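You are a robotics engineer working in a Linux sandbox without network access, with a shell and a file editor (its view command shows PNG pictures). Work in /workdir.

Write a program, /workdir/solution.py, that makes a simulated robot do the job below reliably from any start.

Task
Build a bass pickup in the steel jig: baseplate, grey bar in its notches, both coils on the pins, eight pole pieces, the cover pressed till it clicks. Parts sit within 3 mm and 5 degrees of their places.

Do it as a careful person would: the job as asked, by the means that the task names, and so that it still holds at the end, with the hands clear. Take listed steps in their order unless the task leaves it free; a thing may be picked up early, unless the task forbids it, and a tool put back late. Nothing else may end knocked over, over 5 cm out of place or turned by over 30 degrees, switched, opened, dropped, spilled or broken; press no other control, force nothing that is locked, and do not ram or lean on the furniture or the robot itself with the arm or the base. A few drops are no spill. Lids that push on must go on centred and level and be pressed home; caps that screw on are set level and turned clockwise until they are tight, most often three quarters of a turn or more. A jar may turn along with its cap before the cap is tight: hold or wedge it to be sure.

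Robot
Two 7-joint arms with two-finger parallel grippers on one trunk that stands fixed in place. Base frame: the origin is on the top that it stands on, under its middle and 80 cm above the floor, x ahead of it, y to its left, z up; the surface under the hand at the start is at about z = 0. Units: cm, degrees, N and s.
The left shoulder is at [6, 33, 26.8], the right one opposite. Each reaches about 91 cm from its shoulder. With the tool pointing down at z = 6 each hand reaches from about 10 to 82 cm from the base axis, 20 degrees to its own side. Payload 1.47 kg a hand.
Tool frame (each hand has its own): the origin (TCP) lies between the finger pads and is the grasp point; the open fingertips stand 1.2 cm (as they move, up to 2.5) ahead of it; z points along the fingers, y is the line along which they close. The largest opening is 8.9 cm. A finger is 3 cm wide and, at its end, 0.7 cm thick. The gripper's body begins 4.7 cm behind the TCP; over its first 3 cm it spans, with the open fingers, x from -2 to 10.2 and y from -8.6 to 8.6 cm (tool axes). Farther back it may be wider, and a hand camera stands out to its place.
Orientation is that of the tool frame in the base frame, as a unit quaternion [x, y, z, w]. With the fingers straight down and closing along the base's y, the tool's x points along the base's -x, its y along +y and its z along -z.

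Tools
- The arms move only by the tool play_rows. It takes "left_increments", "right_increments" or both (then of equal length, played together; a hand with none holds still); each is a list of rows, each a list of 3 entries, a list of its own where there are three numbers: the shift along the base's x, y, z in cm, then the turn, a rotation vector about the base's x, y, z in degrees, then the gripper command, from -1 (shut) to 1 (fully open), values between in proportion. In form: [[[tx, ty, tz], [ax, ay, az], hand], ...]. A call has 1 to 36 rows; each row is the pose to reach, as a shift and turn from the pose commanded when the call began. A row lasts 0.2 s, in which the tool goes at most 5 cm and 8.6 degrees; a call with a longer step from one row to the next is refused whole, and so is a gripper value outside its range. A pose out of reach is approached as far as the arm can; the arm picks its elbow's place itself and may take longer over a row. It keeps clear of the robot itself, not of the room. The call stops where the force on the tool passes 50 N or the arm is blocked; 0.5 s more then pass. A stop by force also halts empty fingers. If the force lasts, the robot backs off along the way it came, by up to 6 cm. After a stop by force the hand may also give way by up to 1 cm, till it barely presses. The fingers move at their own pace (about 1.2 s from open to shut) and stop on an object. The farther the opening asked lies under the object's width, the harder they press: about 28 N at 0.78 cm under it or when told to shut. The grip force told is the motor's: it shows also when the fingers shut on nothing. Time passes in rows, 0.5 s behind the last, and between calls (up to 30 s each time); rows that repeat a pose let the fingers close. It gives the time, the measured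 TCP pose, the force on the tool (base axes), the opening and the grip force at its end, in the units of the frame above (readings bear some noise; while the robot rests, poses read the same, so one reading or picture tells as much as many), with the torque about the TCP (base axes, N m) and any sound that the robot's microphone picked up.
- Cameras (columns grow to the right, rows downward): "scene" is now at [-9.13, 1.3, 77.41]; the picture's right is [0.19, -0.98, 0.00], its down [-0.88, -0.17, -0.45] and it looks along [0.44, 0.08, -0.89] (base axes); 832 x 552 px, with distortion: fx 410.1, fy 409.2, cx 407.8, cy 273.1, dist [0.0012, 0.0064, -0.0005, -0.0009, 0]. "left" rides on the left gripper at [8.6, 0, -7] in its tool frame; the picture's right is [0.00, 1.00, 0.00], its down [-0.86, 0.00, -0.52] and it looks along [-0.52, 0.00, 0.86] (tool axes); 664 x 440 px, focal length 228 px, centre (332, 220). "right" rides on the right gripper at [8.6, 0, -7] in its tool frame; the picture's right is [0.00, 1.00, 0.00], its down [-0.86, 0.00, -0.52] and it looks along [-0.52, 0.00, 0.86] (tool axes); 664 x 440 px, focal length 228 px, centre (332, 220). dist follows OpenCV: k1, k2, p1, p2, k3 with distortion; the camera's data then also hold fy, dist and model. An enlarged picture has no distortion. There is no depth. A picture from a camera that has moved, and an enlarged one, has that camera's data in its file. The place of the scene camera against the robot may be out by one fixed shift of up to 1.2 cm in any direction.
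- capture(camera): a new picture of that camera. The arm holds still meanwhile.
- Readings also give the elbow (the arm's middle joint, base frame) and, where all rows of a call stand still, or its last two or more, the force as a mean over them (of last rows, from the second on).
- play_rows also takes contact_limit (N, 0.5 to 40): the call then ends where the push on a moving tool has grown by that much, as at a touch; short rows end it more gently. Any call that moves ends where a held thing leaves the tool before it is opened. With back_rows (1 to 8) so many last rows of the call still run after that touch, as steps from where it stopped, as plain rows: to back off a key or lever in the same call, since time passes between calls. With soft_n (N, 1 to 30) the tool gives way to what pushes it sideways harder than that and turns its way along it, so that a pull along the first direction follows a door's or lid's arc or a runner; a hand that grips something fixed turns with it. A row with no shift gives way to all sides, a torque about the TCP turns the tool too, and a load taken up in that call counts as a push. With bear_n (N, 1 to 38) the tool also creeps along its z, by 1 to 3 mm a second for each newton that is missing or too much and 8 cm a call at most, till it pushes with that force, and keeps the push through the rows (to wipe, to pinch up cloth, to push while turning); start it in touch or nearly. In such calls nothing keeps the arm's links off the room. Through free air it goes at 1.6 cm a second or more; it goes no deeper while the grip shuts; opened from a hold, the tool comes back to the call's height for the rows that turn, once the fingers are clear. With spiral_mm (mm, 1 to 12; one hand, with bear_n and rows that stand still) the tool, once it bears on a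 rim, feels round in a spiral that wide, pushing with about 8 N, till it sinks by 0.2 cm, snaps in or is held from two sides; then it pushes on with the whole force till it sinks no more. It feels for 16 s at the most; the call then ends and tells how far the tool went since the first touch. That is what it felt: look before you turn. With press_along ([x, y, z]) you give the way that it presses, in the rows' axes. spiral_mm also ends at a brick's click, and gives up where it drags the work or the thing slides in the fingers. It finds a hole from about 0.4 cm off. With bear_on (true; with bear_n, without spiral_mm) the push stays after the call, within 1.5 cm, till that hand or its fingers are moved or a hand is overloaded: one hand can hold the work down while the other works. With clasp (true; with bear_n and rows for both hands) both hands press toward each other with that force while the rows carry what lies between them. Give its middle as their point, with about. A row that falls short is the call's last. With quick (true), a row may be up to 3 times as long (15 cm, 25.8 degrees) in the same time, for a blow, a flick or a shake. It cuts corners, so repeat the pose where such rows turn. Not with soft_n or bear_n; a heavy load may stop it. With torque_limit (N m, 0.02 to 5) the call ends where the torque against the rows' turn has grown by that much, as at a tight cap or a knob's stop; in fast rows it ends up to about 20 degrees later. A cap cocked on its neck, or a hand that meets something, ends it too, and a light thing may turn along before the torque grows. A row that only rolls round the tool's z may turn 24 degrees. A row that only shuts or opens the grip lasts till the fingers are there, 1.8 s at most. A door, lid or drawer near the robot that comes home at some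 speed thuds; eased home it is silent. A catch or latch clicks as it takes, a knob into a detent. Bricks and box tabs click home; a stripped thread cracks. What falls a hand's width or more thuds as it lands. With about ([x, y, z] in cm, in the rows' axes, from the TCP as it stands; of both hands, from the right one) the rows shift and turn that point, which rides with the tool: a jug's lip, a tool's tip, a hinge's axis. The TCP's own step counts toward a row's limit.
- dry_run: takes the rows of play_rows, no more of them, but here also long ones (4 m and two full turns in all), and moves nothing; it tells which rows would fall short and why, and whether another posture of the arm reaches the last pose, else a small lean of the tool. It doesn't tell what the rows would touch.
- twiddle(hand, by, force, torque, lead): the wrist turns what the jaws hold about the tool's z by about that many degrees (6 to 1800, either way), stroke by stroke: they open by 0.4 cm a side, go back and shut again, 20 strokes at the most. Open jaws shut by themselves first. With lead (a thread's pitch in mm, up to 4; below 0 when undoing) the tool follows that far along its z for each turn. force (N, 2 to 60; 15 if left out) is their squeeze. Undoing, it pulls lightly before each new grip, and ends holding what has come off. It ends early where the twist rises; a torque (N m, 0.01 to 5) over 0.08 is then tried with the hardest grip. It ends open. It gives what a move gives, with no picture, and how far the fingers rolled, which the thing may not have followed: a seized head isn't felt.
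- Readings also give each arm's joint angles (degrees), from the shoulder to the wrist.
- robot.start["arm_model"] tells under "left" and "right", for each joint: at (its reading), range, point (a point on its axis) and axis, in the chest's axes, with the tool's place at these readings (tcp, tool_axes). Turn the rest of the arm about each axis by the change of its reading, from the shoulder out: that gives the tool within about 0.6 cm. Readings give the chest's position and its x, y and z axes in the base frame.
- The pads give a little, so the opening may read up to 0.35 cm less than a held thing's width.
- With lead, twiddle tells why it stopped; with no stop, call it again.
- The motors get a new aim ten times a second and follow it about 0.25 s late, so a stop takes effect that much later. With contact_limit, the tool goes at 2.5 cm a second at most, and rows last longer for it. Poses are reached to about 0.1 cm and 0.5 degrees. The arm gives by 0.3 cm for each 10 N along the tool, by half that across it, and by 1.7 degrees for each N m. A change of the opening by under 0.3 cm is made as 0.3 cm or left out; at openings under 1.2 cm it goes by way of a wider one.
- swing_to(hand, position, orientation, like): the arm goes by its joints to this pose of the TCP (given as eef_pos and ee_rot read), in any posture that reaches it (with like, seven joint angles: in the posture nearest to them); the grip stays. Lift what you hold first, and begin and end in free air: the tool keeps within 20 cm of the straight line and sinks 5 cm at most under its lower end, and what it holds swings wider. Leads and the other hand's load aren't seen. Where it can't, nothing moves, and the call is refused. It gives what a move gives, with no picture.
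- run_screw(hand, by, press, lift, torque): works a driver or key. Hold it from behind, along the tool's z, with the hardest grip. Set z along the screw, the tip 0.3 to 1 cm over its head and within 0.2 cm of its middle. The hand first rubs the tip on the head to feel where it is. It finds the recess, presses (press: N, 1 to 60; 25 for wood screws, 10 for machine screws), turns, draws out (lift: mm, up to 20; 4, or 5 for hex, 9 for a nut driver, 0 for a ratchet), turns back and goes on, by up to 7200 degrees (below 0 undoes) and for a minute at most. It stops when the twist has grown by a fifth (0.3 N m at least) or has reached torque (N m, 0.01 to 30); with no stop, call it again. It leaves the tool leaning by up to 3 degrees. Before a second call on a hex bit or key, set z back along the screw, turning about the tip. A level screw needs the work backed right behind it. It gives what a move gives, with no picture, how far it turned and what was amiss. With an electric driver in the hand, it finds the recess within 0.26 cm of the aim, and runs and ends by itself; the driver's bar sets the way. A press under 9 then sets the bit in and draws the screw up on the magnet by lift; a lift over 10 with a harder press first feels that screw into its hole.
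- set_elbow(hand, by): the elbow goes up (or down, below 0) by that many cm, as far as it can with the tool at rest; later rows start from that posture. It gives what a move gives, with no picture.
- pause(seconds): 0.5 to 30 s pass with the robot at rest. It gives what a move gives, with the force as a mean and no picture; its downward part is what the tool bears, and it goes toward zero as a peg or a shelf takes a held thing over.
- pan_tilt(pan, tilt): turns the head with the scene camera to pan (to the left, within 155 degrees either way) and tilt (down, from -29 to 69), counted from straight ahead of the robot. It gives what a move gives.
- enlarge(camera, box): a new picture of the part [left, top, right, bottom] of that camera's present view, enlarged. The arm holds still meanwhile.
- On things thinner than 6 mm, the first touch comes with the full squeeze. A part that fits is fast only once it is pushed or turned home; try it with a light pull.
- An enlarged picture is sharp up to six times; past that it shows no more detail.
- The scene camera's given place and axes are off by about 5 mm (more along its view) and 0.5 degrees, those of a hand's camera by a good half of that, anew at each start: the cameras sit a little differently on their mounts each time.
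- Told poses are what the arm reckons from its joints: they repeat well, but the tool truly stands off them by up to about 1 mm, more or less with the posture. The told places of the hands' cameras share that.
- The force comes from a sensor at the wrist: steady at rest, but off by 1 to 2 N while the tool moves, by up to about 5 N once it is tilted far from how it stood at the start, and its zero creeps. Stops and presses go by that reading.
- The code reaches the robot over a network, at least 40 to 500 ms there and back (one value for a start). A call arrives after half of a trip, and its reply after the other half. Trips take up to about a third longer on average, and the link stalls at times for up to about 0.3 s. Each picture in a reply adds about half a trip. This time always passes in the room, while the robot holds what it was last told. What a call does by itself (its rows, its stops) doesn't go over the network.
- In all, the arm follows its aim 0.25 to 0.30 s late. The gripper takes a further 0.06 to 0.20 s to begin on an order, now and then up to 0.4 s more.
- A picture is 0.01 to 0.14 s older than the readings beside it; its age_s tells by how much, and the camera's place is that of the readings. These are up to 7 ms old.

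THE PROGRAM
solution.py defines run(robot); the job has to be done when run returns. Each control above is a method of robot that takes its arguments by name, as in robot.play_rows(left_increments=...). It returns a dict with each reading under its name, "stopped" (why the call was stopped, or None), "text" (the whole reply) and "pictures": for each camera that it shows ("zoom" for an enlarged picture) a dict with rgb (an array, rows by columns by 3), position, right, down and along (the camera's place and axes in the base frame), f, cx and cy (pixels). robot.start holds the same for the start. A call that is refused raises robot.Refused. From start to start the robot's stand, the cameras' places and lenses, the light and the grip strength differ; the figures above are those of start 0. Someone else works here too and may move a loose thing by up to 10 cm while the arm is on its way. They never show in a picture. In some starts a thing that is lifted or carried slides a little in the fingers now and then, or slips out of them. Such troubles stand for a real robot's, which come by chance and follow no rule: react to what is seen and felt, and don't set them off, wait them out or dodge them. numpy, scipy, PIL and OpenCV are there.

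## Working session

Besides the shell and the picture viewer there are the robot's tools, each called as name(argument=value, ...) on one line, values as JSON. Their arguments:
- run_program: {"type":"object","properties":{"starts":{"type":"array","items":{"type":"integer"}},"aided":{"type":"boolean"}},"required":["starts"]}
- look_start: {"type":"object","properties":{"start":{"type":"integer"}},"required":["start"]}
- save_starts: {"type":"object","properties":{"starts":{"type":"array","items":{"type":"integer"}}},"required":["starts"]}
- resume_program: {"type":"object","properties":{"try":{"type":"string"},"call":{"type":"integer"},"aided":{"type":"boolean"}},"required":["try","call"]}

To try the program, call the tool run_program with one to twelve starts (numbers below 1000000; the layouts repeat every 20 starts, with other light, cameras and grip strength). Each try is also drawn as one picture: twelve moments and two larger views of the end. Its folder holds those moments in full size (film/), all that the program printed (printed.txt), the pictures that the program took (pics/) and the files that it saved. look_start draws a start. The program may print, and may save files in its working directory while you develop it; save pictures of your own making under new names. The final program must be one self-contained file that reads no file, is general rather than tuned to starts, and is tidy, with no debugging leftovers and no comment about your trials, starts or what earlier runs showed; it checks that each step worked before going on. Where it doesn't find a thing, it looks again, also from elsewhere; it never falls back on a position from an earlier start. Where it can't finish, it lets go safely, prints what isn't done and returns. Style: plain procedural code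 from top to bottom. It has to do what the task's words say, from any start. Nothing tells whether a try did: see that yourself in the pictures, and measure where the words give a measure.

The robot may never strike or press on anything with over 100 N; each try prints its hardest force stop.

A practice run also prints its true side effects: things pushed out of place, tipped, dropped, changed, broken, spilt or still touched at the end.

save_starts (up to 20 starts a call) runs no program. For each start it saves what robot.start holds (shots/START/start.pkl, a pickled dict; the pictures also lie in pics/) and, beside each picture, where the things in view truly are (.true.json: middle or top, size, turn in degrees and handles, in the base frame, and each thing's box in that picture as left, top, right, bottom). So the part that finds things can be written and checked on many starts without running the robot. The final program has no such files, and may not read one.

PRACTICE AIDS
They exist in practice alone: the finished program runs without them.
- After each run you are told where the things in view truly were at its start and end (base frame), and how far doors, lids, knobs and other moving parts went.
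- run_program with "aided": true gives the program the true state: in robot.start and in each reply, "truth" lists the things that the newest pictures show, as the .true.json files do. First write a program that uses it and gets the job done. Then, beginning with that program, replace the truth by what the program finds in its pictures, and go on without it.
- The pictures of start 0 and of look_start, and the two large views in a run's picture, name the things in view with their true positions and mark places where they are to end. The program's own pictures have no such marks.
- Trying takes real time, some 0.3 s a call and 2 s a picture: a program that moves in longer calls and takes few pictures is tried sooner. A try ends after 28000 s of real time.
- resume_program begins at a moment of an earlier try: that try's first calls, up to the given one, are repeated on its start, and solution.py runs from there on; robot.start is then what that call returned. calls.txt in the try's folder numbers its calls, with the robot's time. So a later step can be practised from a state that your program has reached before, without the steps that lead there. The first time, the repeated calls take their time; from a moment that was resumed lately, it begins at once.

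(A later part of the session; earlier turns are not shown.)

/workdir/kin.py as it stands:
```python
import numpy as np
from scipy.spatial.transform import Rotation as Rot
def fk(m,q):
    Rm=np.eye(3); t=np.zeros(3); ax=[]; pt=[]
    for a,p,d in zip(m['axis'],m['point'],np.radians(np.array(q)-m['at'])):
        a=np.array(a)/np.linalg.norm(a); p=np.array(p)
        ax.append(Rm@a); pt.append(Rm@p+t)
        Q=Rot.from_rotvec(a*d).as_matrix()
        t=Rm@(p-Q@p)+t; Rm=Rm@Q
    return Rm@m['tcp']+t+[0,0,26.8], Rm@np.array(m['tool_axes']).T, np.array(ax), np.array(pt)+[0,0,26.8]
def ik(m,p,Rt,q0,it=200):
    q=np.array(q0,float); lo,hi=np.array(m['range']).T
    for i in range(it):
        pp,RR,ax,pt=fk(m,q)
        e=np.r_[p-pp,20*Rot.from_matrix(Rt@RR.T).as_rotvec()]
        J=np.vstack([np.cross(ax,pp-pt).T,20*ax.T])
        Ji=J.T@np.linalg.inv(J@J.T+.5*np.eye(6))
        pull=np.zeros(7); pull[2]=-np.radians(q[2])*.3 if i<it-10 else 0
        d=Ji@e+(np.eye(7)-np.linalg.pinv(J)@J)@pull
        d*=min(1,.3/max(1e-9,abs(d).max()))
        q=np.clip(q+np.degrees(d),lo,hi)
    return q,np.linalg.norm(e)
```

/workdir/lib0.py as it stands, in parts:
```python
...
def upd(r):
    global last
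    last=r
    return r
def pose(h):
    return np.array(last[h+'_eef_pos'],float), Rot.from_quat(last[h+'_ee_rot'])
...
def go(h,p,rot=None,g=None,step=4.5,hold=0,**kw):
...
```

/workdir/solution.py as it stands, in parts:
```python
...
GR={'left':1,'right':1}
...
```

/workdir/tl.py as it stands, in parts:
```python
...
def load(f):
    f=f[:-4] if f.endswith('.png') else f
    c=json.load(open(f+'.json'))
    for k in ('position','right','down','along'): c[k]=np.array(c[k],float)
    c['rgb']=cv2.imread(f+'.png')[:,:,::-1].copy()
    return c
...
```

```bash
cd /workdir; cat >> kin.py <<'EOF'
def ik5(m,p,Rt,q0,q5,it=60):
    q=np.array(q0,float); q[4]=q5; idx=[0,1,2,3,5,6]
    for i in range(it):
        pp,RR,ax,pt=fk(m,q)
        e=np.r_[p-pp,20*Rot.from_matrix(Rt@RR.T).as_rotvec()]
        J=np.vstack([np.cross(ax,pp-pt).T,20*ax.T])[:,idx]
        d=J.T@np.linalg.solve(J@J.T+.1*np.eye(6),e)
        d*=min(1,.3/max(1e-9,abs(d).max()))
        q[idx]+=np.degrees(d)
    q[6]=(q[6]+180)%360-180
    return q,np.linalg.norm(e)
EOF
python3 -c "
from kin import *
import pickle
np.set_printoptions(precision=1,suppress=True)
def down(yaw=0,pitch=0):
    return (Rot.from_euler('z',yaw,degrees=True)*Rot.from_euler('y',pitch,degrees=True)*Rot.from_quat([0,1,0,0])).as_matrix()
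M=pickle.load(open('shots/0/start.pkl','rb'))['arm_model']
for h,P,yaw in [('left',(20.8,36.5,4.8),90),('left',(20.8,36.5,12),90),('left',(20.8,31.5,4.8),90),('left',(20.8,21.5,4.8),90),('left',(34.7,36.5,4),90),('left',(28.2,13.5,6),90),('left',(28.2,-1.5,6),90),('left',(28.2,-1.5,16),90),('right',(20.7,-26.6,5),-90),('right',(28.2,13.5,6),-90)]:
    for q5 in (140,-140):
        q,e=ik5(M[h],np.array(P),down(yaw),[np.sign(q5)*50,-20,-np.sign(q5)*50,150,0,-40,90],q5)
        print(h,P,q,round(e,2),fk(M[h],q)[3][3])
"

```

```text
left (20.8, 36.5, 4.8) [ 62.  -25.4 -57.3 166.9 140.  -34.2 132.2] 0.0 [ 5.2 43.9 54.5]
left (20.8, 36.5, 4.8) [ -88.5  -25.4   57.3  166.9 -140.   -34.1   21.3] 0.0 [10.2 22.9 54.5]
left (20.8, 36.5, 12) [ 62.9 -47.5 -48.4 163.9 140.  -59.1 138.9] 0.0 [ 0.7 51.9 49.2]
left (20.8, 36.5, 12) [ -89.4  -47.5   48.4  163.9 -140.   -59.1   14.6] 0.0 [ 9.7 13.7 49.2]
left (20.8, 31.5, 4.8) [ 80.1 -25.9 -56.  167.6 140.  -34.3 151.7] 0.0 [ 8.6 43.7 54.4]
left (20.8, 31.5, 4.8) [ -68.5  -25.8   56.   167.6 -140.   -34.2   39.9] 0.0 [ 6.3 22.  54.5]
left (20.8, 21.5, 4.8) [125.3 -22.2 -72.2 159.8 140.  -34.1 179.3] 0.0 [15.6 37.9 54.5]
left (20.8, 21.5, 4.8) [ -49.6  -22.2   72.2  159.8 -140.   -34.    76.4] 0.0 [ 3.6 22.5 54.5]
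left (34.7, 36.5, 4) [ 120.   -25.4 -114.7  138.5  140.   -37.3  126.8] 0.0 [17.4 43.2 52.3]
left (34.7, 36.5, 4) [-133.9  -25.4  114.7  138.5 -140.   -37.3   39.4] 0.0 [19.5 25.8 52.3]
left (28.2, 13.5, 6) [ 162.5  -26.8 -107.8  136.8  140.   -41.8  174.8] 0.0 [21.4 32.6 52.2]
left (28.2, 13.5, 6) [ -79.9  -26.7  107.8  136.8 -140.   -41.8   87.9] 0.0 [ 8.4 17.7 52.2]
left (28.2, -1.5, 6) [ 200.7  -39.7 -127.9  109.   140.   -51.6 -177.1] 0.0 [24.4 21.6 47.3]
left (28.2, -1.5, 6) [ -86.2  -39.7  127.9  109.  -140.   -51.6  111.7] 0.0 [ 8.7 11.6 47.3]
left (28.2, -1.5, 16) [ 189.1  -38.8 -109.2  104.1  140.   -67.1 -176.8] 0.0 [24.7 25.  48.6]
left (28.2, -1.5, 16) [ -74.6  -38.8  109.2  104.1 -140.   -67.1  111.3] 0.0 [ 5.6 12.7 48.6]
right (20.7, -26.6, 5) [100.8 -25.  -60.  165.2 140.  -34.6 168. ] 0.0 [ 12.3 -41.9  54.5]
right (20.7, -26.6, 5) [ -53.8  -25.    59.9  165.2 -140.   -34.7   59. ] 0.0 [  3.8 -22.3  54.5]
right (28.2, 13.5, 6) [ 222.2  -56.7 -135.8   73.9  140.   -65.   179.9] 0.0 [ 23.2 -12.4  39.8]
right (28.2, 13.5, 6) [ -93.3  -56.6  135.8   73.9 -140.   -65.   129. ] 0.0 [11.2 -6.7 39.8]
```

```bash
cd /workdir; cat lib0.py > solution.py; cat >> solution.py <<'EOF'
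def dry(h,p,rot,g=1):
    p0,r0=pose(h)
    d=np.array(p,float)-p0; w=(rot*r0.inv()).as_rotvec(degrees=True)
    r=R.dry_run(**{h+'_increments':[[d.tolist(),w.tolist(),g]]})
    print(h,p,r['text'])
def run(robot):
    global R
    R=robot; upd(robot.start)
    h='left'
    go(h,(34,30,20),down(90),g=-.4,hold=4)
    for y in (21.5,26.5,31.5,36.5):
        dry(h,(20.8,y,4.8),down(90),-.4)
    for like in ([120,-25,-110,138,140,-45,127],[-133.9,-25.4,114.7,138.5,-140,-37.3,39.4]):
        try:
            r=upd(robot.swing_to(hand=h,position=[33,34,16],orientation=down(90).as_quat().tolist(),like=like)); print(r['text'])
        except robot.Refused as e: print('refused',e); continue
        robot.capture(camera='scene')
        for p in [(27,36.5,10),(20.8,36.5,10),(20.8,36.5,6),(20.8,31.5,6),(20.8,26.5,6),(20.8,21.5,6),(20.8,21.5,9),(28.2,13.5,9),(28.2,-1.5,9),(28.2,13.5,9),(33,34,16)]:
            r=go(h,p,down(90)); print(r['left_joint angles'],r['left_elbow'])
            if p==(20.8,31.5,6): robot.capture(camera='scene')
EOF
```

```text
(no output)
```

run_program(starts=[0])

```text
start 0: the program ran to its end; ended at 47 s after 33 calls; force stops 0; side effects: none; picture: runs/006_start0/film.png
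truly, at the start (base frame, cm): brass baseplate middle [34.7, 31.5, 2.5], turned -90.0 degrees; grey bar middle [20.8, 31.5, 2.6], turned -90.0 degrees; copper coil middle [26.7, 31.5, 2.2], turned -90.0 degrees; copper coil middle [31.7, 21.0, 2.2], turned 0.0 degrees; pole piece middle [20.7, -4.0, 2.7], turned -90.0 degrees; pole piece middle [20.7, -8.2, 2.7], turned -90.0 degrees; pole piece middle [20.7, -12.4, 2.7], turned -90.0 degrees; pole piece middle [20.7, -16.6, 2.7], turned -90.0 degrees; pole piece middle [24.9, -4.0, 2.7], turned -90.0 degrees; pole piece middle [24.9, -8.2, 2.7], turned -90.0 degrees; pole piece middle [24.9, -12.4, 2.7], turned -90.0 degrees; pole piece middle [24.9, -16.6, 2.7], turned -90.0 degrees; black pickup cover middle [33.0, -5.0, 2.7], turned 0.0 degrees; black neck bolt middle [45.0, 34.0, 4.0], turned -98.0 degrees; mahogany trial block middle [45.0, 34.0, 1.8], turned -98.0 degrees; pencil middle [47.5, 17.0, 0.8], turned -82.0 degrees
truly, at the end (base frame, cm): brass baseplate middle [34.7, 31.5, 2.5], turned -90.0 degrees; grey bar middle [20.8, 31.5, 2.6], turned -90.0 degrees; copper coil middle [26.7, 31.5, 2.2], turned -90.0 degrees; copper coil middle [31.7, 21.0, 2.2], turned 0.0 degrees; pole piece middle [20.7, -4.0, 2.7], turned -90.0 degrees; pole piece middle [20.7, -8.2, 2.7], turned -90.0 degrees; pole piece middle [20.7, -12.4, 2.7], turned -90.0 degrees; pole piece middle [20.7, -16.6, 2.7], turned -90.0 degrees; pole piece middle [24.9, -4.0, 2.7], turned -90.0 degrees; pole piece middle [24.9, -8.2, 2.7], turned -90.0 degrees; pole piece middle [24.9, -12.4, 2.7], turned -90.0 degrees; pole piece middle [24.9, -16.6, 2.7], turned -90.0 degrees; black pickup cover middle [33.0, -5.0, 2.7],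 turned 0.0 degrees; black neck bolt middle [45.0, 34.0, 4.0], turned -98.0 degrees; mahogany trial block middle [45.0, 34.0, 1.8], turned -98.0 degrees; yellow cloth middle [30.7, 50.9, 2.0], its own corners [[34.5, 52.6, 0.1], [28.2, 59.8, 0.1], [34.9, 53.8, 0.1], [28.2, 39.6, 0.4]], 23% lying open
truly, parts that move: left bench drawer slides from 0 (shut) to 340 (open) mm: 0 at the start, 0 to 0 on the way, 0 at the end
.1, -55.9, 54.2]
left_elbow: [11.02, 22.51, 54.2]
right_eef_pos: [37.86, -10.08, 33.59]
right_ee_rot: [0.001, 1.0, 0.0, 0.0]
right_wrist_force: [0.6, 0.1, 0.2]
right_ft_torque: [-0.01, 0.1, 0.0]
right_gripper_width: 8.9
right_finger_force: 0.0
right_joint angles: [47.6, -17.0, -10.1, 116.3, -3.0, 80.5, -141.4]
right_elbow: [4.2, -36.29, 56.3]
chest position: [-0.01, 0.02, 26.8]
chest axes: [[1.0, 0.0, 0.0], [0.0, 1.0, 0.0], [0.0, 0.0, 1.0]]
head pan, tilt: [10.7, 63.2]
left go [27.  36.5 10. ] -> [26.92, 36.43, 9.97] [-0.707, 0.707, -0.001, -0.001] None [0.4, -0.4, -0.5] 2.69 32.6 []
[-84.3, -21.5, 61.8, 151.0, -151.7, -43.2, 44.3] [9.81, 24.1, 55.01]
left go [20.8 36.5 10. ] -> [20.8, 36.59, 10.06] [-0.707, 0.707, -0.001, 0.0] None [-0.3, 0.0, -0.5] 2.69 33.7 []
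[-71.8, -30.9, 40.9, 162.7, -151.6, -45.3, 33.9] [5.59, 20.91, 54.0]
left go [20.8 36.5  6. ] -> [20.79, 36.47, 6.0] [-0.707, 0.707, -0.001, -0.002] None [-0.2, -0.1, -0.5] 2.69 34.6 []
[-72.4, -20.0, 45.8, 164.1, -153.2, -33.3, 38.7] [7.57, 25.61, 55.59]
left go [20.8 31.5  6. ] -> [20.88, 31.49, 5.94] [0.707, -0.707, -0.003, -0.002] None [-0.1, 0.3, -0.3] 2.69 36.1 []
[-52.0, -20.6, 45.2, 164.6, -153.6, -33.0, 58.7] [4.7, 25.29, 55.5]
left go [20.8 26.5  6. ] -> [20.76, 26.52, 6.03] [0.708, -0.706, 0.001, 0.0] None [0.6, 0.3, 0.0] 2.69 37.8 []
[-36.9, -18.6, 48.2, 162.4, -153.9, -32.9, 77.6] [3.49, 26.3, 55.71]
left go [20.8 21.5  6. ] -> [20.78, 21.43, 6.0] [-0.705, 0.709, -0.001, 0.001] None [-0.2, -0.1, -0.4] 2.69 38.9 []
[-37.5, -16.8, 63.8, 157.4, -151.9, -33.3, 91.0] [3.91, 25.41, 55.51]
left go [20.8 21.5  9. ] -> [20.84, 21.59, 9.0] [0.708, -0.706, 0.0, 0.001] None [0.3, 0.0, -0.5] 2.69 39.9 []
[-31.4, -23.5, 54.5, 156.6, -150.4, -41.5, 88.0] [0.58, 24.71, 54.92]
left go [28.2 13.5  9. ] -> [28.18, 13.43, 9.03] [0.708, -0.706, -0.001, 0.001] None [-0.1, 0.0, -0.9] 2.69 41.3 []
[-73.7, -23.6, 102.0, 134.8, -146.5, -45.4, 94.6] [7.41, 19.28, 53.21]
left go [28.2 -1.5  9. ] -> [28.19, 3.5, 8.93] [0.708, -0.706, -0.003, -0.001] None [0.1, -0.4, -0.3] 2.69 43.5 []
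[-68.4, -67.3, 89.5, 123.6, -109.8, -78.2, 80.2] [0.89, 5.98, 38.2]
left go [28.2 13.5  9. ] -> [28.12, 13.56, 9.03] [-0.705, 0.709, -0.003, -0.004] None [-0.2, -0.2, -0.5] 2.69 44.8 []
[-69.7, -61.6, 83.2, 141.7, -112.8, -72.4, 60.1] [2.0, 7.31, 41.3]
left go [33 34 16] -> [33.08, 33.99, 16.01] [0.707, -0.707, 0.002, -0.003] None [0.1, -0.1, -0.5] 2.69 46.6 []
[-100.9, -46.6, 70.5, 139.1, -132.4, -68.5, 30.5] [14.71, 14.21, 48.21]
```

```bash
cd /workdir; cat $(ls -d runs/* | tail -1)/printed.txt
```

```text
left go [34 30 20] -> [33.99, 30.01, 20.0] [-0.706, 0.708, 0.001, -0.001] None [0.4, 0.4, -0.7] 2.69 3.9 []
left (20.8, 21.5, 4.8) every row is in reach
left (20.8, 26.5, 4.8) left hand would fall short: row 1 (row 1: joint 2, 4 at its end (1 is at the shoulder); short by 1.1 cm and 0.0 degrees; another posture of the arm reaches the last pose)
left (20.8, 31.5, 4.8) left hand would fall short: row 1 (row 1: joint 2, 4 at its end (1 is at the shoulder); short by 2.2 cm and 0.0 degrees; another posture of the arm reaches the last pose)
left (20.8, 36.5, 4.8) left hand would fall short: row 1 (row 1: joint 2, 4 at its end (1 is at the shoulder); short by 2.1 cm and 0.0 degrees; another posture of the arm reaches the last pose)
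t: 9.6
left_eef_pos: [33.06, 34.0, 15.97]
left_ee_rot: [0.708, -0.706, 0.0, 0.002]
left_wrist_force: [-0.2, 0.2, -0.2]
left_ft_torque: [-0.04, -0.03, 0.0]
left_gripper_width: 2.69
left_finger_force: 0.1
left_joint angles: [87.0, -26.0, -72.5, 135.4, 150.2, -56.7, 123.9]
left_elbow: [10.39, 44.69, 53.8]
right_eef_pos: [37.86, -10.1, 33.6]
right_ee_rot: [0.001, 1.0, 0.0, 0.0]
right_wrist_force: [0.1, 0.3, 0.2]
right_ft_torque: [-0.04, 0.02, 0.0]
right_gripper_width: 8.9
right_finger_force: 0.1
right_joint angles: [47.7, -17.1, -10.1, 116.3, -3.0, 80.5, -141.4]
right_elbow: [4.2, -36.29, 56.3]
chest position: [-0.01, 0.02, 26.8]
chest axes: [[1.0, 0.0, 0.0], [0.0, 1.0, 0.0], [0.0, 0.0, 1.0]]
head pan, tilt: [10.7, 63.2]
left go [27.  36.5 10. ] -> [26.94, 36.45, 10.01] [-0.705, 0.71, -0.001, 0.001] None [0.2, -0.1, -0.2] 2.69 11.0 []
[72.6, -29.0, -64.8, 152.6, 143.0, -46.9, 127.7] [6.9, 46.1, 53.5]
left go [20.8 36.5 10. ] -> [20.82, 36.57, 9.97] [0.708, -0.706, 0.001, -0.002] None [-0.1, -0.2, 0.0] 2.69 12.1 []
[57.7, -39.4, -48.2, 164.8, 141.9, -50.5, 133.4] [0.8, 48.53, 51.7]
left go [20.8 36.5  6. ] -> [20.79, 36.52, 6.09] [0.708, -0.706, -0.002, 0.002] None [-0.1, 0.1, -0.2] 2.69 13.0 []
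[61.8, -30.0, -55.8, 166.5, 139.3, -39.3, 133.9] [4.09, 45.7, 53.62]
left go [20.8 31.5  6. ] -> [20.74, 31.39, 5.95] [-0.705, 0.709, 0.0, 0.004] None [-0.2, 0.0, -0.1] 2.69 14.1 []
[71.1, -24.2, -48.0, 166.2, 147.1, -35.0, 143.3] [6.8, 42.6, 54.99]
left go [20.8 26.5  6. ] -> [20.84, 26.54, 5.97] [0.709, -0.705, 0.0, 0.0] None [0.3, 0.2, -0.1] 2.69 15.5 []
[80.2, -16.6, -45.9, 161.8, 157.2, -32.0, 145.3] [8.91, 38.49, 55.9]
left go [20.8 21.5  6. ] -> [20.87, 21.46, 6.0] [-0.706, 0.708, -0.001, -0.001] None [-0.2, 0.0, -0.5] 2.69 16.6 []
[88.8, -8.1, -46.2, 155.6, 168.6, -30.5, 142.7] [9.79, 33.6, 56.29]
left go [20.8 21.5  9. ] -> [20.72, 21.55, 9.06] [-0.706, 0.708, -0.001, -0.003] None [0.0, 0.3, -0.4] 2.69 17.6 []
[87.7, -16.3, -41.8, 155.2, 162.9, -38.2, 150.6] [9.3, 37.6, 56.0]
left go [28.2 13.5  9. ] -> [28.28, 13.47, 8.94] [0.709, -0.705, -0.004, -0.001] None [-0.3, -0.1, -0.2] 2.69 19.5 []
[161.3, -19.5, -109.4, 133.5, 152.8, -43.7, 161.7] [18.39, 32.02, 53.81]
left go [28.2 -1.5  9. ] -> [28.18, 7.5, 9.09] [-0.707, 0.708, 0.001, -0.003] None [0.2, -0.1, -0.6] 2.69 20.6 []
[175.3, -28.3, -112.6, 125.4, 144.9, -48.6, 174.8] [21.99, 29.39, 51.61]
left go [28.2 13.5  9. ] -> [28.24, 13.56, 8.99] [0.708, -0.706, 0.001, -0.003] None [0.1, -0.3, -0.7] 2.69 22.1 []
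[157.6, -21.4, -104.2, 134.7, 148.9, -44.2, 166.0] [18.9, 32.79, 53.6]
left go [33 34 16] -> [32.94, 33.96, 16.02] [0.708, -0.706, 0.002, 0.001] None [0.1, 0.2, -0.4] 2.69 23.9 []
[90.2, -32.7, -71.7, 136.8, 143.9, -59.9, 131.7] [11.03, 47.4, 52.39]
t: 31.2
left_eef_pos: [33.04, 33.99, 16.0]
left_ee_rot: [0.707, -0.707, -0.001, -0.001]
left_wrist_force: [-0.3, 0.0, -0.7]
left_ft_torque: [0.01, -0.04, -0.01]
left_gripper_width: 2.69
left_finger_force: 0.0
left_joint angles: [-89.9, -24.1, 72.2, 135.2, -152.1, -55.9, 54.2]
left_elbow: [11.02, 22.51, 54.2]
right_eef_pos: [37.86, -10.08, 33.59]
right_ee_rot: [0.001, 1.0, 0.0, 0.0]
right_wrist_force: [0.6, 0.1, 0.2]
right_ft_torque: [-0.01, 0.1, 0.0]
right_gripper_width: 8.9
right_finger_force: 0.0
right_joint angles: [47.6, -17.0, -10.1, 116.3, -3.0, 80.5, -141.4]
right_elbow: [4.2, -36.29, 56.3]
chest position: [-0.01, 0.02, 26.8]
chest axes: [[1.0, 0.0, 0.0], [0.0, 1.0, 0.0], [0.0, 0.0, 1.0]]
head pan, tilt: [10.7, 63.2]
left go [27.  36.5 10. ] -> [26.92, 36.43, 9.97] [-0.707, 0.707, -0.001, -0.001] None [0.4, -0.4, -0.5] 2.69 32.6 []
[-84.3, -21.5, 61.8, 151.0, -151.7, -43.2, 44.3] [9.81, 24.1, 55.01]
left go [20.8 36.5 10. ] -> [20.8, 36.59, 10.06] [-0.707, 0.707, -0.001, 0.0] None [-0.3, 0.0, -0.5] 2.69 33.7 []
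[-71.8, -30.9, 40.9, 162.7, -151.6, -45.3, 33.9] [5.59, 20.91, 54.0]
left go [20.8 36.5  6. ] -> [20.79, 36.47, 6.0] [-0.707, 0.707, -0.001, -0.002] None [-0.2, -0.1, -0.5] 2.69 34.6 []
[-72.4, -20.0, 45.8, 164.1, -153.2, -33.3, 38.7] [7.57, 25.61, 55.59]
left go [20.8 31.5  6. ] -> [20.88, 31.49, 5.94] [0.707, -0.707, -0.003, -0.002] None [-0.1, 0.3, -0.3] 2.69 36.1 []
[-52.0, -20.6, 45.2, 164.6, -153.6, -33.0, 58.7] [4.7, 25.29, 55.5]
left go [20.8 26.5  6. ] -> [20.76, 26.52, 6.03] [0.708, -0.706, 0.001, 0.0] None [0.6, 0.3, 0.0] 2.69 37.8 []
[-36.9, -18.6, 48.2, 162.4, -153.9, -32.9, 77.6] [3.49, 26.3, 55.71]
left go [20.8 21.5  6. ] -> [20.78, 21.43, 6.0] [-0.705, 0.709, -0.001, 0.001] None [-0.2, -0.1, -0.4] 2.69 38.9 []
[-37.5, -16.8, 63.8, 157.4, -151.9, -33.3, 91.0] [3.91, 25.41, 55.51]
left go [20.8 21.5  9. ] -> [20.84, 21.59, 9.0] [0.708, -0.706, 0.0, 0.001] None [0.3, 0.0, -0.5] 2.69 39.9 []
[-31.4, -23.5, 54.5, 156.6, -150.4, -41.5, 88.0] [0.58, 24.71, 54.92]
left go [28.2 13.5  9. ] -> [28.18, 13.43, 9.03] [0.708, -0.706, -0.001, 0.001] None [-0.1, 0.0, -0.9] 2.69 41.3 []
[-73.7, -23.6, 102.0, 134.8, -146.5, -45.4, 94.6] [7.41, 19.28, 53.21]
left go [28.2 -1.5  9. ] -> [28.19, 3.5, 8.93] [0.708, -0.706, -0.003, -0.001] None [0.1, -0.4, -0.3] 2.69 43.5 []
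[-68.4, -67.3, 89.5, 123.6, -109.8, -78.2, 80.2] [0.89, 5.98, 38.2]
left go [28.2 13.5  9. ] -> [28.12, 13.56, 9.03] [-0.705, 0.709, -0.003, -0.004] None [-0.2, -0.2, -0.5] 2.69 44.8 []
[-69.7, -61.6, 83.2, 141.7, -112.8, -72.4, 60.1] [2.0, 7.31, 41.3]
left go [33 34 16] -> [33.08, 33.99, 16.01] [0.707, -0.707, 0.002, -0.003] None [0.1, -0.1, -0.5] 2.69 46.6 []
[-100.9, -46.6, 70.5, 139.1, -132.4, -68.5, 30.5] [14.71, 14.21, 48.21]
```

```bash
cd /workdir; cat > lib1.py <<'EOF'
import numpy as np, cv2, json, pickle
from scipy.spatial.transform import Rotation as Rot
R=None; last=None; AIM={}; GR={'left':1,'right':1}; TR={}
def upd(r):
    global last
    last=r
    return r
def pose(h):
    return np.array(last[h+'_eef_pos'],float), Rot.from_quat(last[h+'_ee_rot'])
def down(yaw=0,pitch=0):
    return Rot.from_euler('z',yaw,degrees=True)*Rot.from_euler('y',pitch,degrees=True)*Rot.from_quat([0,1,0,0])
def ext(w): return 2.52-5.75+np.sqrt(5.75**2-((w-1.6)/2)**2)
def init(robot):
    global R
    R=robot; upd(robot.start)
    for h in GR: AIM[h]=pose(h)
def go(h,p=None,rot=None,w=None,step=4.5,hold=0,say='',**kw):
    p0,r0=AIM[h]
    if rot is None: rot=r0
    p=p0 if p is None else np.array(p,float)
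    if w is not None: GR[h]=float(np.clip(2*w/8.9-1,-1,1))
    d=p-p0; a=(rot*r0.inv()).as_rotvec(degrees=True)
    n=int(max(1,np.ceil(np.linalg.norm(d)/step),np.ceil(np.linalg.norm(a)/8)))
    rows=[[(d*k/n).tolist(),(a*k/n).tolist(),GR[h]] for k in range(1,n+1)]
    rows+= [rows[-1]]*hold
    r=upd(R.play_rows(**{h+'_increments':rows},**kw))
    m,q=pose(h)
    AIM[h]=(p,rot)
    if r['stopped'] and np.linalg.norm(d)>0:
        AIM[h]=(p0+d*((m-p0)@d)/(d@d),rot)
    if np.linalg.norm(m-AIM[h][0])>.5: AIM[h]=(m,q); print('   SHORT')
    extra=[l for l in r['text'].split('\n') if 'sound' in l or 'click' in l or 'thud' in l]
    print(f"{r['t']:.0f}",say,h,np.round(p,2),'->',m,(r['stopped'] or '')[:70],'F',r[h+'_wrist_force'],'w',r[h+'_gripper_width'],r[h+'_finger_force'],np.round(r[h+'_joint angles']).astype(int),extra)
    return r
def swing(h,p,rot,like):
    r=upd(R.swing_to(hand=h,position=list(map(float,p)),orientation=rot.as_quat().tolist(),like=like))
    AIM[h]=(np.array(p,float),rot); print('swing',r[h+'_eef_pos'],r[h+'_joint angles'])
def proj(c,P):
    d=np.array(P,float)-c['position']
    z=d@c['along']
    return np.array([c['cx']+c['f']*(d@c['right'])/z, c['cy']+c['f']*(d@c['down'])/z]).T
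def camof(h):
    p,r=pose(h)
    return dict(position=p+r.apply([8.6,0,-7]),right=r.apply([0,1,0]),down=r.apply([-.8556,0,-.5176]),along=r.apply([-.5176,0,.8556]),f=228,cx=332,cy=220)
LOG=[]
def zoom(h,P,size,tag=''):
    c=camof(h); P=np.array(P,float)
    pts=P+np.array([[i,j,k] for i in (-.5,.5) for j in (-.5,.5) for k in (-.5,.5)])*size
    uv=proj(c,pts); lo=uv.min(0); hi=uv.max(0); m=(lo+hi)/2
    a=min(332,max((hi-lo)[0]/2,(hi-lo)[1]/2*664/440,55)); b=a*440/664
    m=np.clip(m,[a,b],[664-a,440-b])
    box=[int(m[0]-a),int(m[1]-b),int(m[0]+a),int(m[1]+b)]
    r=R.enlarge(camera=h,box=box)
    z=r['pictures']['zoom']
    LOG.append(dict(tag=tag,hand=h,pos=last[h+'_eef_pos'],rot=last[h+'_ee_rot'],width=last[h+'_gripper_width'],pic=z,truth=r.get('truth')))
    pickle.dump(LOG[-1],open(f'z{len(LOG):03d}_{tag}.pkl','wb'))
    if r.get('truth'): print('      ',tag,[(t['name'].split()[-1],t['centre'],t['yaw'],t['tilt']) for t in (r['truth']['things'] if isinstance(r['truth'],dict) else r['truth']) if np.linalg.norm(np.array(t['centre'])-P)<3])
    return z
EOF
cat lib1.py > solution.py; cat >> solution.py <<'EOF'
def run(robot):
    init(robot)
    T=robot.start['truth']; T=T['things'] if isinstance(T,dict) else T
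    dy=[t for t in T if t['name']=='brass baseplate'][0]['centre'][1]-31.5
    h='left'; J=np.array([28.2,8.5+dy])
    go('right',(25,-50,35),down(-45))
    swing(h,(33,25+dy,18),down(-90),[87,-26,-72,135,150,-56,-56])
    D=down(-90)
    for yaw in (-180,-135,-90,-45,0):
        go(h,(*J,11),down(yaw)); zoom(h,(*J,3.3),(9.4,15,1.5),'calib')
    # plate
    P=np.array([34.7,31.5+dy])
    go(h,(*P,9),D,w=6.6); zoom(h,(*P,2.5),(6.6,11.2,1.8),'plate_pre')
    go(h,(*P,4.1)); go(h,(*P,3),step=.12,contact_limit=2.5,say='touch')
    z=pose(h)[0][2]-ext(6.6)+ext(5.6)+.04
    go(h,(*P,z)); go(h,w=4.8,hold=2,say='grip'); zoom(h,(*P,2.5),(6.6,11.2,1.8),'plate_grip')
    go(h,(*P,8),step=2); go(h,(*J,8)); go(h,(*J,z+2.2+.6),step=1); zoom(h,(*J,4),(9.4,15,2),'plate_over')
    go(h,(*J,z+1.5),step=.1,contact_limit=3,say='set')
    go(h,w=6.6,hold=2,say='open'); go(h,(*J,11)); zoom(h,(*J,4),(9.4,15,2),'plate_in')
    # bar
    P=np.array([20.8,31.5+dy])
    go(h,(*P,9),D,w=3); zoom(h,(*P,2.6),(4,9.5,1),'bar_pre')
    z=2.3+2.52+.1
    go(h,(*P,z),step=1); go(h,w=0,hold=2,say='grip'); zoom(h,(*P,2.6),(4,9.5,1),'bar_grip')
    go(h,(*P,9),step=2); go(h,(*J,9)); go(h,(*J,z-2.3+4.6),step=1); zoom(h,(*J,4.2),(6.6,11.2,1.8),'bar_over')
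    go(h,(*J,z-2.3+3.2),step=.1,contact_limit=3,say='set')
    go(h,w=2,hold=2,say='open'); go(h,(*J,11)); zoom(h,(*J,4),(6.6,11.2,1.8),'bar_in')
    # coils
    for P,yaw,dx,dep in (((26.7,31.5+dy),-90,1.25,.8),((31.7,21+dy),0,-1.25,.5)):
        go(h,(*P,9),down(yaw),w=4); zoom(h,(*P,2.3),(4,10.5,1.4) if yaw else (10.5,4,1.4),'coil_pre')
        z=2.9+2.5-dep
        go(h,(*P,z),step=1); go(h,w=1.4,hold=2,say='grip'); zoom(h,(*P,2.3),(4,10.5,1.4) if yaw else (10.5,4,1.4),'coil_grip')
        Q=J+[dx,0]
        go(h,(*P,z+5),step=2); go(h,(*Q,z+5),D); go(h,(*Q,z-1.6+5.6),step=1); zoom(h,(*J,5.5),(6.6,11.2,3),'coil_over')
        go(h,(*Q,z-1.6+3.8),step=.1,contact_limit=5,say='set')
        go(h,w=3.2,hold=2,say='open'); go(h,(*Q,12)); zoom(h,(*J,5),(6.6,11.2,2.6),'coil_in')
    go(h,(*J,18))
    swing(h,(*J,18),down(90),[60,-10,-10,140,0,50,-30])
    D=down(90)
    k=0
    for px,hx in ((24.9,1.25),(20.7,-1.25)):
        for py,hy in zip((-4,-8.2,-12.4,-16.6),(2.85,.95,-.95,-2.85)):
            P=(px,py+dy); Q=J+[hx,hy]; k+=1
            go(h,(*P,9.5),D,w=2.2)
            if k in (1,2,8): zoom(h,(*P,3.2),(3,3,2),'pole_pre')
            z=3.8+2.5-.8
            go(h,(*P,z),step=1); go(h,w=0,hold=2,say='grip')
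            if k in (1,2,8): zoom(h,(*P,3.2),(3,3,2),'pole_grip')
            go(h,(*P,z+5.5),step=2); go(h,(*Q,z+5.5)); go(h,(*Q,z-1.6+6.1),step=1); zoom(h,(*Q,6.5),(4,4,4),'pole_over')
            go(h,(*Q,z-1.6+4.6),step=.1,contact_limit=4,say='set')
            go(h,w=2,hold=2,say='open'); go(h,(*Q,11))
            if k in (1,4,8): zoom(h,(*J,5),(6.6,11.2,2.6),'pole_in')
    P=(33,-5+dy)
    go(h,(*P,9.5),down(0),w=7.2); zoom(h,(*P,2.8),(11,6.6,2.4),'cover_pre')
    z=3.8+2.16-1.3
    go(h,(*P,z),step=1); go(h,w=4.6,hold=2,say='grip'); zoom(h,(*P,2.8),(11,6.6,2.4),'cover_grip')
    go(h,(*P,z+5.5),step=2); go(h,(*J,z+5.5),D); go(h,(*J,z-1.6+6.3),step=1); zoom(h,(*J,6),(7,12,5),'cover_over')
    r=go(h,(*J,z-1.6+3.3),step=.1,contact_limit=6,say='set'); zoom(h,(*J,5),(7,12,3),'cover_set')
    r=go(h,(*J,z-1.6+2.8),step=.1,contact_limit=25,say='press'); print(r['text']); zoom(h,(*J,5),(7,12,3),'cover_press')
    go(h,w=7,hold=2,say='open'); go(h,(*J,12)); zoom(h,(*J,5),(7,12,3),'cover_in')
EOF
```

```text
(no output)
```

run_program(starts=[0], aided=true)

```text
start 0: the program ran to its end; ended at 248 s after 173 calls; force stops 0; side effects: none; picture: runs/007_start0/film.png
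truly, at the start (base frame, cm): brass baseplate middle [34.7, 31.5, 2.5], turned -90.0 degrees; grey bar middle [20.8, 31.5, 2.6], turned -90.0 degrees; copper coil middle [26.7, 31.5, 2.2], turned -90.0 degrees; copper coil middle [31.7, 21.0, 2.2], turned 0.0 degrees; pole piece middle [20.7, -4.0, 2.7], turned -90.0 degrees; pole piece middle [20.7, -8.2, 2.7], turned -90.0 degrees; pole piece middle [20.7, -12.4, 2.7], turned -90.0 degrees; pole piece middle [20.7, -16.6, 2.7], turned -90.0 degrees; pole piece middle [24.9, -4.0, 2.7], turned -90.0 degrees; pole piece middle [24.9, -8.2, 2.7], turned -90.0 degrees; pole piece middle [24.9, -12.4, 2.7], turned -90.0 degrees; pole piece middle [24.9, -16.6, 2.7], turned -90.0 degrees; black pickup cover middle [33.0, -5.0, 2.7], turned 0.0 degrees; black neck bolt middle [45.0, 34.0, 4.0], turned -98.0 degrees; mahogany trial block middle [45.0, 34.0, 1.8], turned -98.0 degrees; pencil middle [47.5, 17.0, 0.8], turned -82.0 degrees
truly, at the end (base frame, cm): brass baseplate middle [34.5, 31.5, 2.5], turned -90.0 degrees; copper coil middle [30.0, 8.4, 4.3], turned -90.0 degrees; copper coil middle [26.9, 10.8, 4.5], turned -95.0 degrees; pole piece middle [4.8, 13.6, 0.5], turned -180.0 degrees; pole piece middle [3.9, 4.0, 0.5], turned 4.0 degrees; pole piece middle [-4.7, -9.5, 0.5], turned 22.0 degrees; pole piece middle [27.0, 5.6, 4.5], turned -105.0 degrees; pole piece middle [37.7, 11.3, 2.1], turned -87.0 degrees; pole piece middle [36.2, 9.0, 2.1], turned 109.0 degrees; pole piece middle [34.2, 7.5, 2.5], turned -82.0 degrees; pole piece middle [37.5, 5.9, 2.1], turned -74.0 degrees; black pickup cover middle [28.3, 8.4, 6.2], turned 90.0 degrees; steel pickup jig middle [28.3, 8.5, 2.7], turned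 -90.0 degrees; pickup assembly board middle [28.3, 8.5, 2.3], turned -90.0 degrees; cardboard sheet middle [33.8, 8.0, 0.2], turned -89.0 degrees; drill chuck middle [35.0, -55.0, 33.2], turned to -0.1 degrees (shut 0.0, open 360.0)
truly, parts that move: drill chuck turns from 0 (shut) to 360 (open) degrees: -0.1 at the start, -0.1 to -0.1 on the way, -0.1 at the end; right bench drawer slides from 0 (shut) to 340 (open) mm: 0 at the start, 0 to 0 on the way, 0 at the end
8.3, 8.5, 3.7], -90.0, 0), ('coil', [30.0, 8.4, 4.3], -90.0, 16), ('cover', [28.2, 8.5, 6.7], 90.0, 1)]
241 set left [28.2   8.5   6.36] -> [28.31  8.48  9.07] stopped in row 8 (left hand): the force on the tool changed by as much F [-0.1, 0.3, 0.8] w 5.57 25.4 [ 26 -13  22 156   8  37 -48] []
       cover_set [('bar', [28.3, 8.5, 3.7], -90.0, 0), ('coil', [30.0, 8.4, 4.3], -90.0, 16), ('coil', [26.9, 10.8, 4.6], -95.0, 1), ('cover', [28.3, 8.4, 6.4], 90.0, 1), ('jig', [28.2, 8.5, 2.7], -90.0, 0), ('board', [28.2, 8.5, 2.3], -90.0, 0)]
244 press left [28.2   8.5   5.86] -> [28.36  8.34  8.85] stopped in row 15 (left hand): the force on the tool changed by as muc F [-0.5, -0.5, 1.5] w 5.57 25.9 [ 26 -12  22 155   8  37 -48] []
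t: 244.5
left_eef_pos: [28.36, 8.34, 8.85]
left_ee_rot: [-0.707, 0.708, 0.001, 0.001]
left_wrist_force: [-0.5, -0.5, 1.5]
left_ft_torque: [-0.01, 0.01, 0.02]
left_gripper_width: 5.57
left_finger_force: 25.9
left_joint angles: [26.3, -12.5, 22.5, 155.2, 7.7, 36.8, -47.9]
left_elbow: [3.68, 31.9, 56.49]
right_eef_pos: [26.0, -45.69, 34.78]
right_ee_rot: [0.336, 0.942, -0.016, 0.003]
right_wrist_force: [0.2, 0.4, 0.3]
right_ft_torque: [-0.06, 0.05, 0.01]
right_gripper_width: 8.9
right_finger_force: 0.0
right_joint angles: [20.9, -57.8, -26.5, 133.8, -24.4, 100.6, -139.3]
right_elbow: [-13.99, -43.09, 46.39]
left joints allow a turn about the tool's z of: [130.0, -260.0]
chest position: [-0.01, 0.02, 26.8]
chest axes: [[1.0, 0.0, 0.0], [0.0, 1.0, 0.0], [0.0, 0.0, 1.0]]
head pan, tilt: [10.7, 63.2]
hardest press of base, trunk or arm so far: 58 N
stops so far: 1
stopped in row 15 (left hand): the force on the tool changed by as much as was asked; the commanded pose now lies on the row's line, as far along as the tool got
       cover_press [('bar', [28.4, 8.5, 3.7], -90.0, 0), ('coil', [30.0, 8.4, 4.3], -90.0, 16), ('coil', [26.9, 10.8, 4.5], -95.0, 5), ('cover', [28.3, 8.3, 6.2], 90.0, 3), ('jig', [28.3, 8.5, 2.7], -90.0, 0), ('board', [28.3, 8.5, 2.3], -90.0, 0)]
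246 open left [28.2   8.5   8.85] -> [28.29  8.53  8.81]  F [-0.2, 0.0, -0.7] w 6.94 0.1 [ 26 -13  22 156   8  36 -49] []
247  left [28.2  8.5 12. ] -> [28.25  8.5  12.04]  F [0.0, -0.1, -0.3] w 6.94 0.1 [ 27 -19  21 154  10  43 -50] []
       cover_in [('bar', [28.4, 8.5, 3.7], -90.0, 0), ('coil', [30.0, 8.4, 4.3], -90.0, 16), ('coil', [26.9, 10.8, 4.5], -95.0, 6), ('cover', [28.3, 8.4, 6.2], 90.0, 3), ('jig', [28.3, 8.5, 2.7], -90.0, 0), ('board', [28.3, 8.5, 2.3], -90.0, 0)]
```

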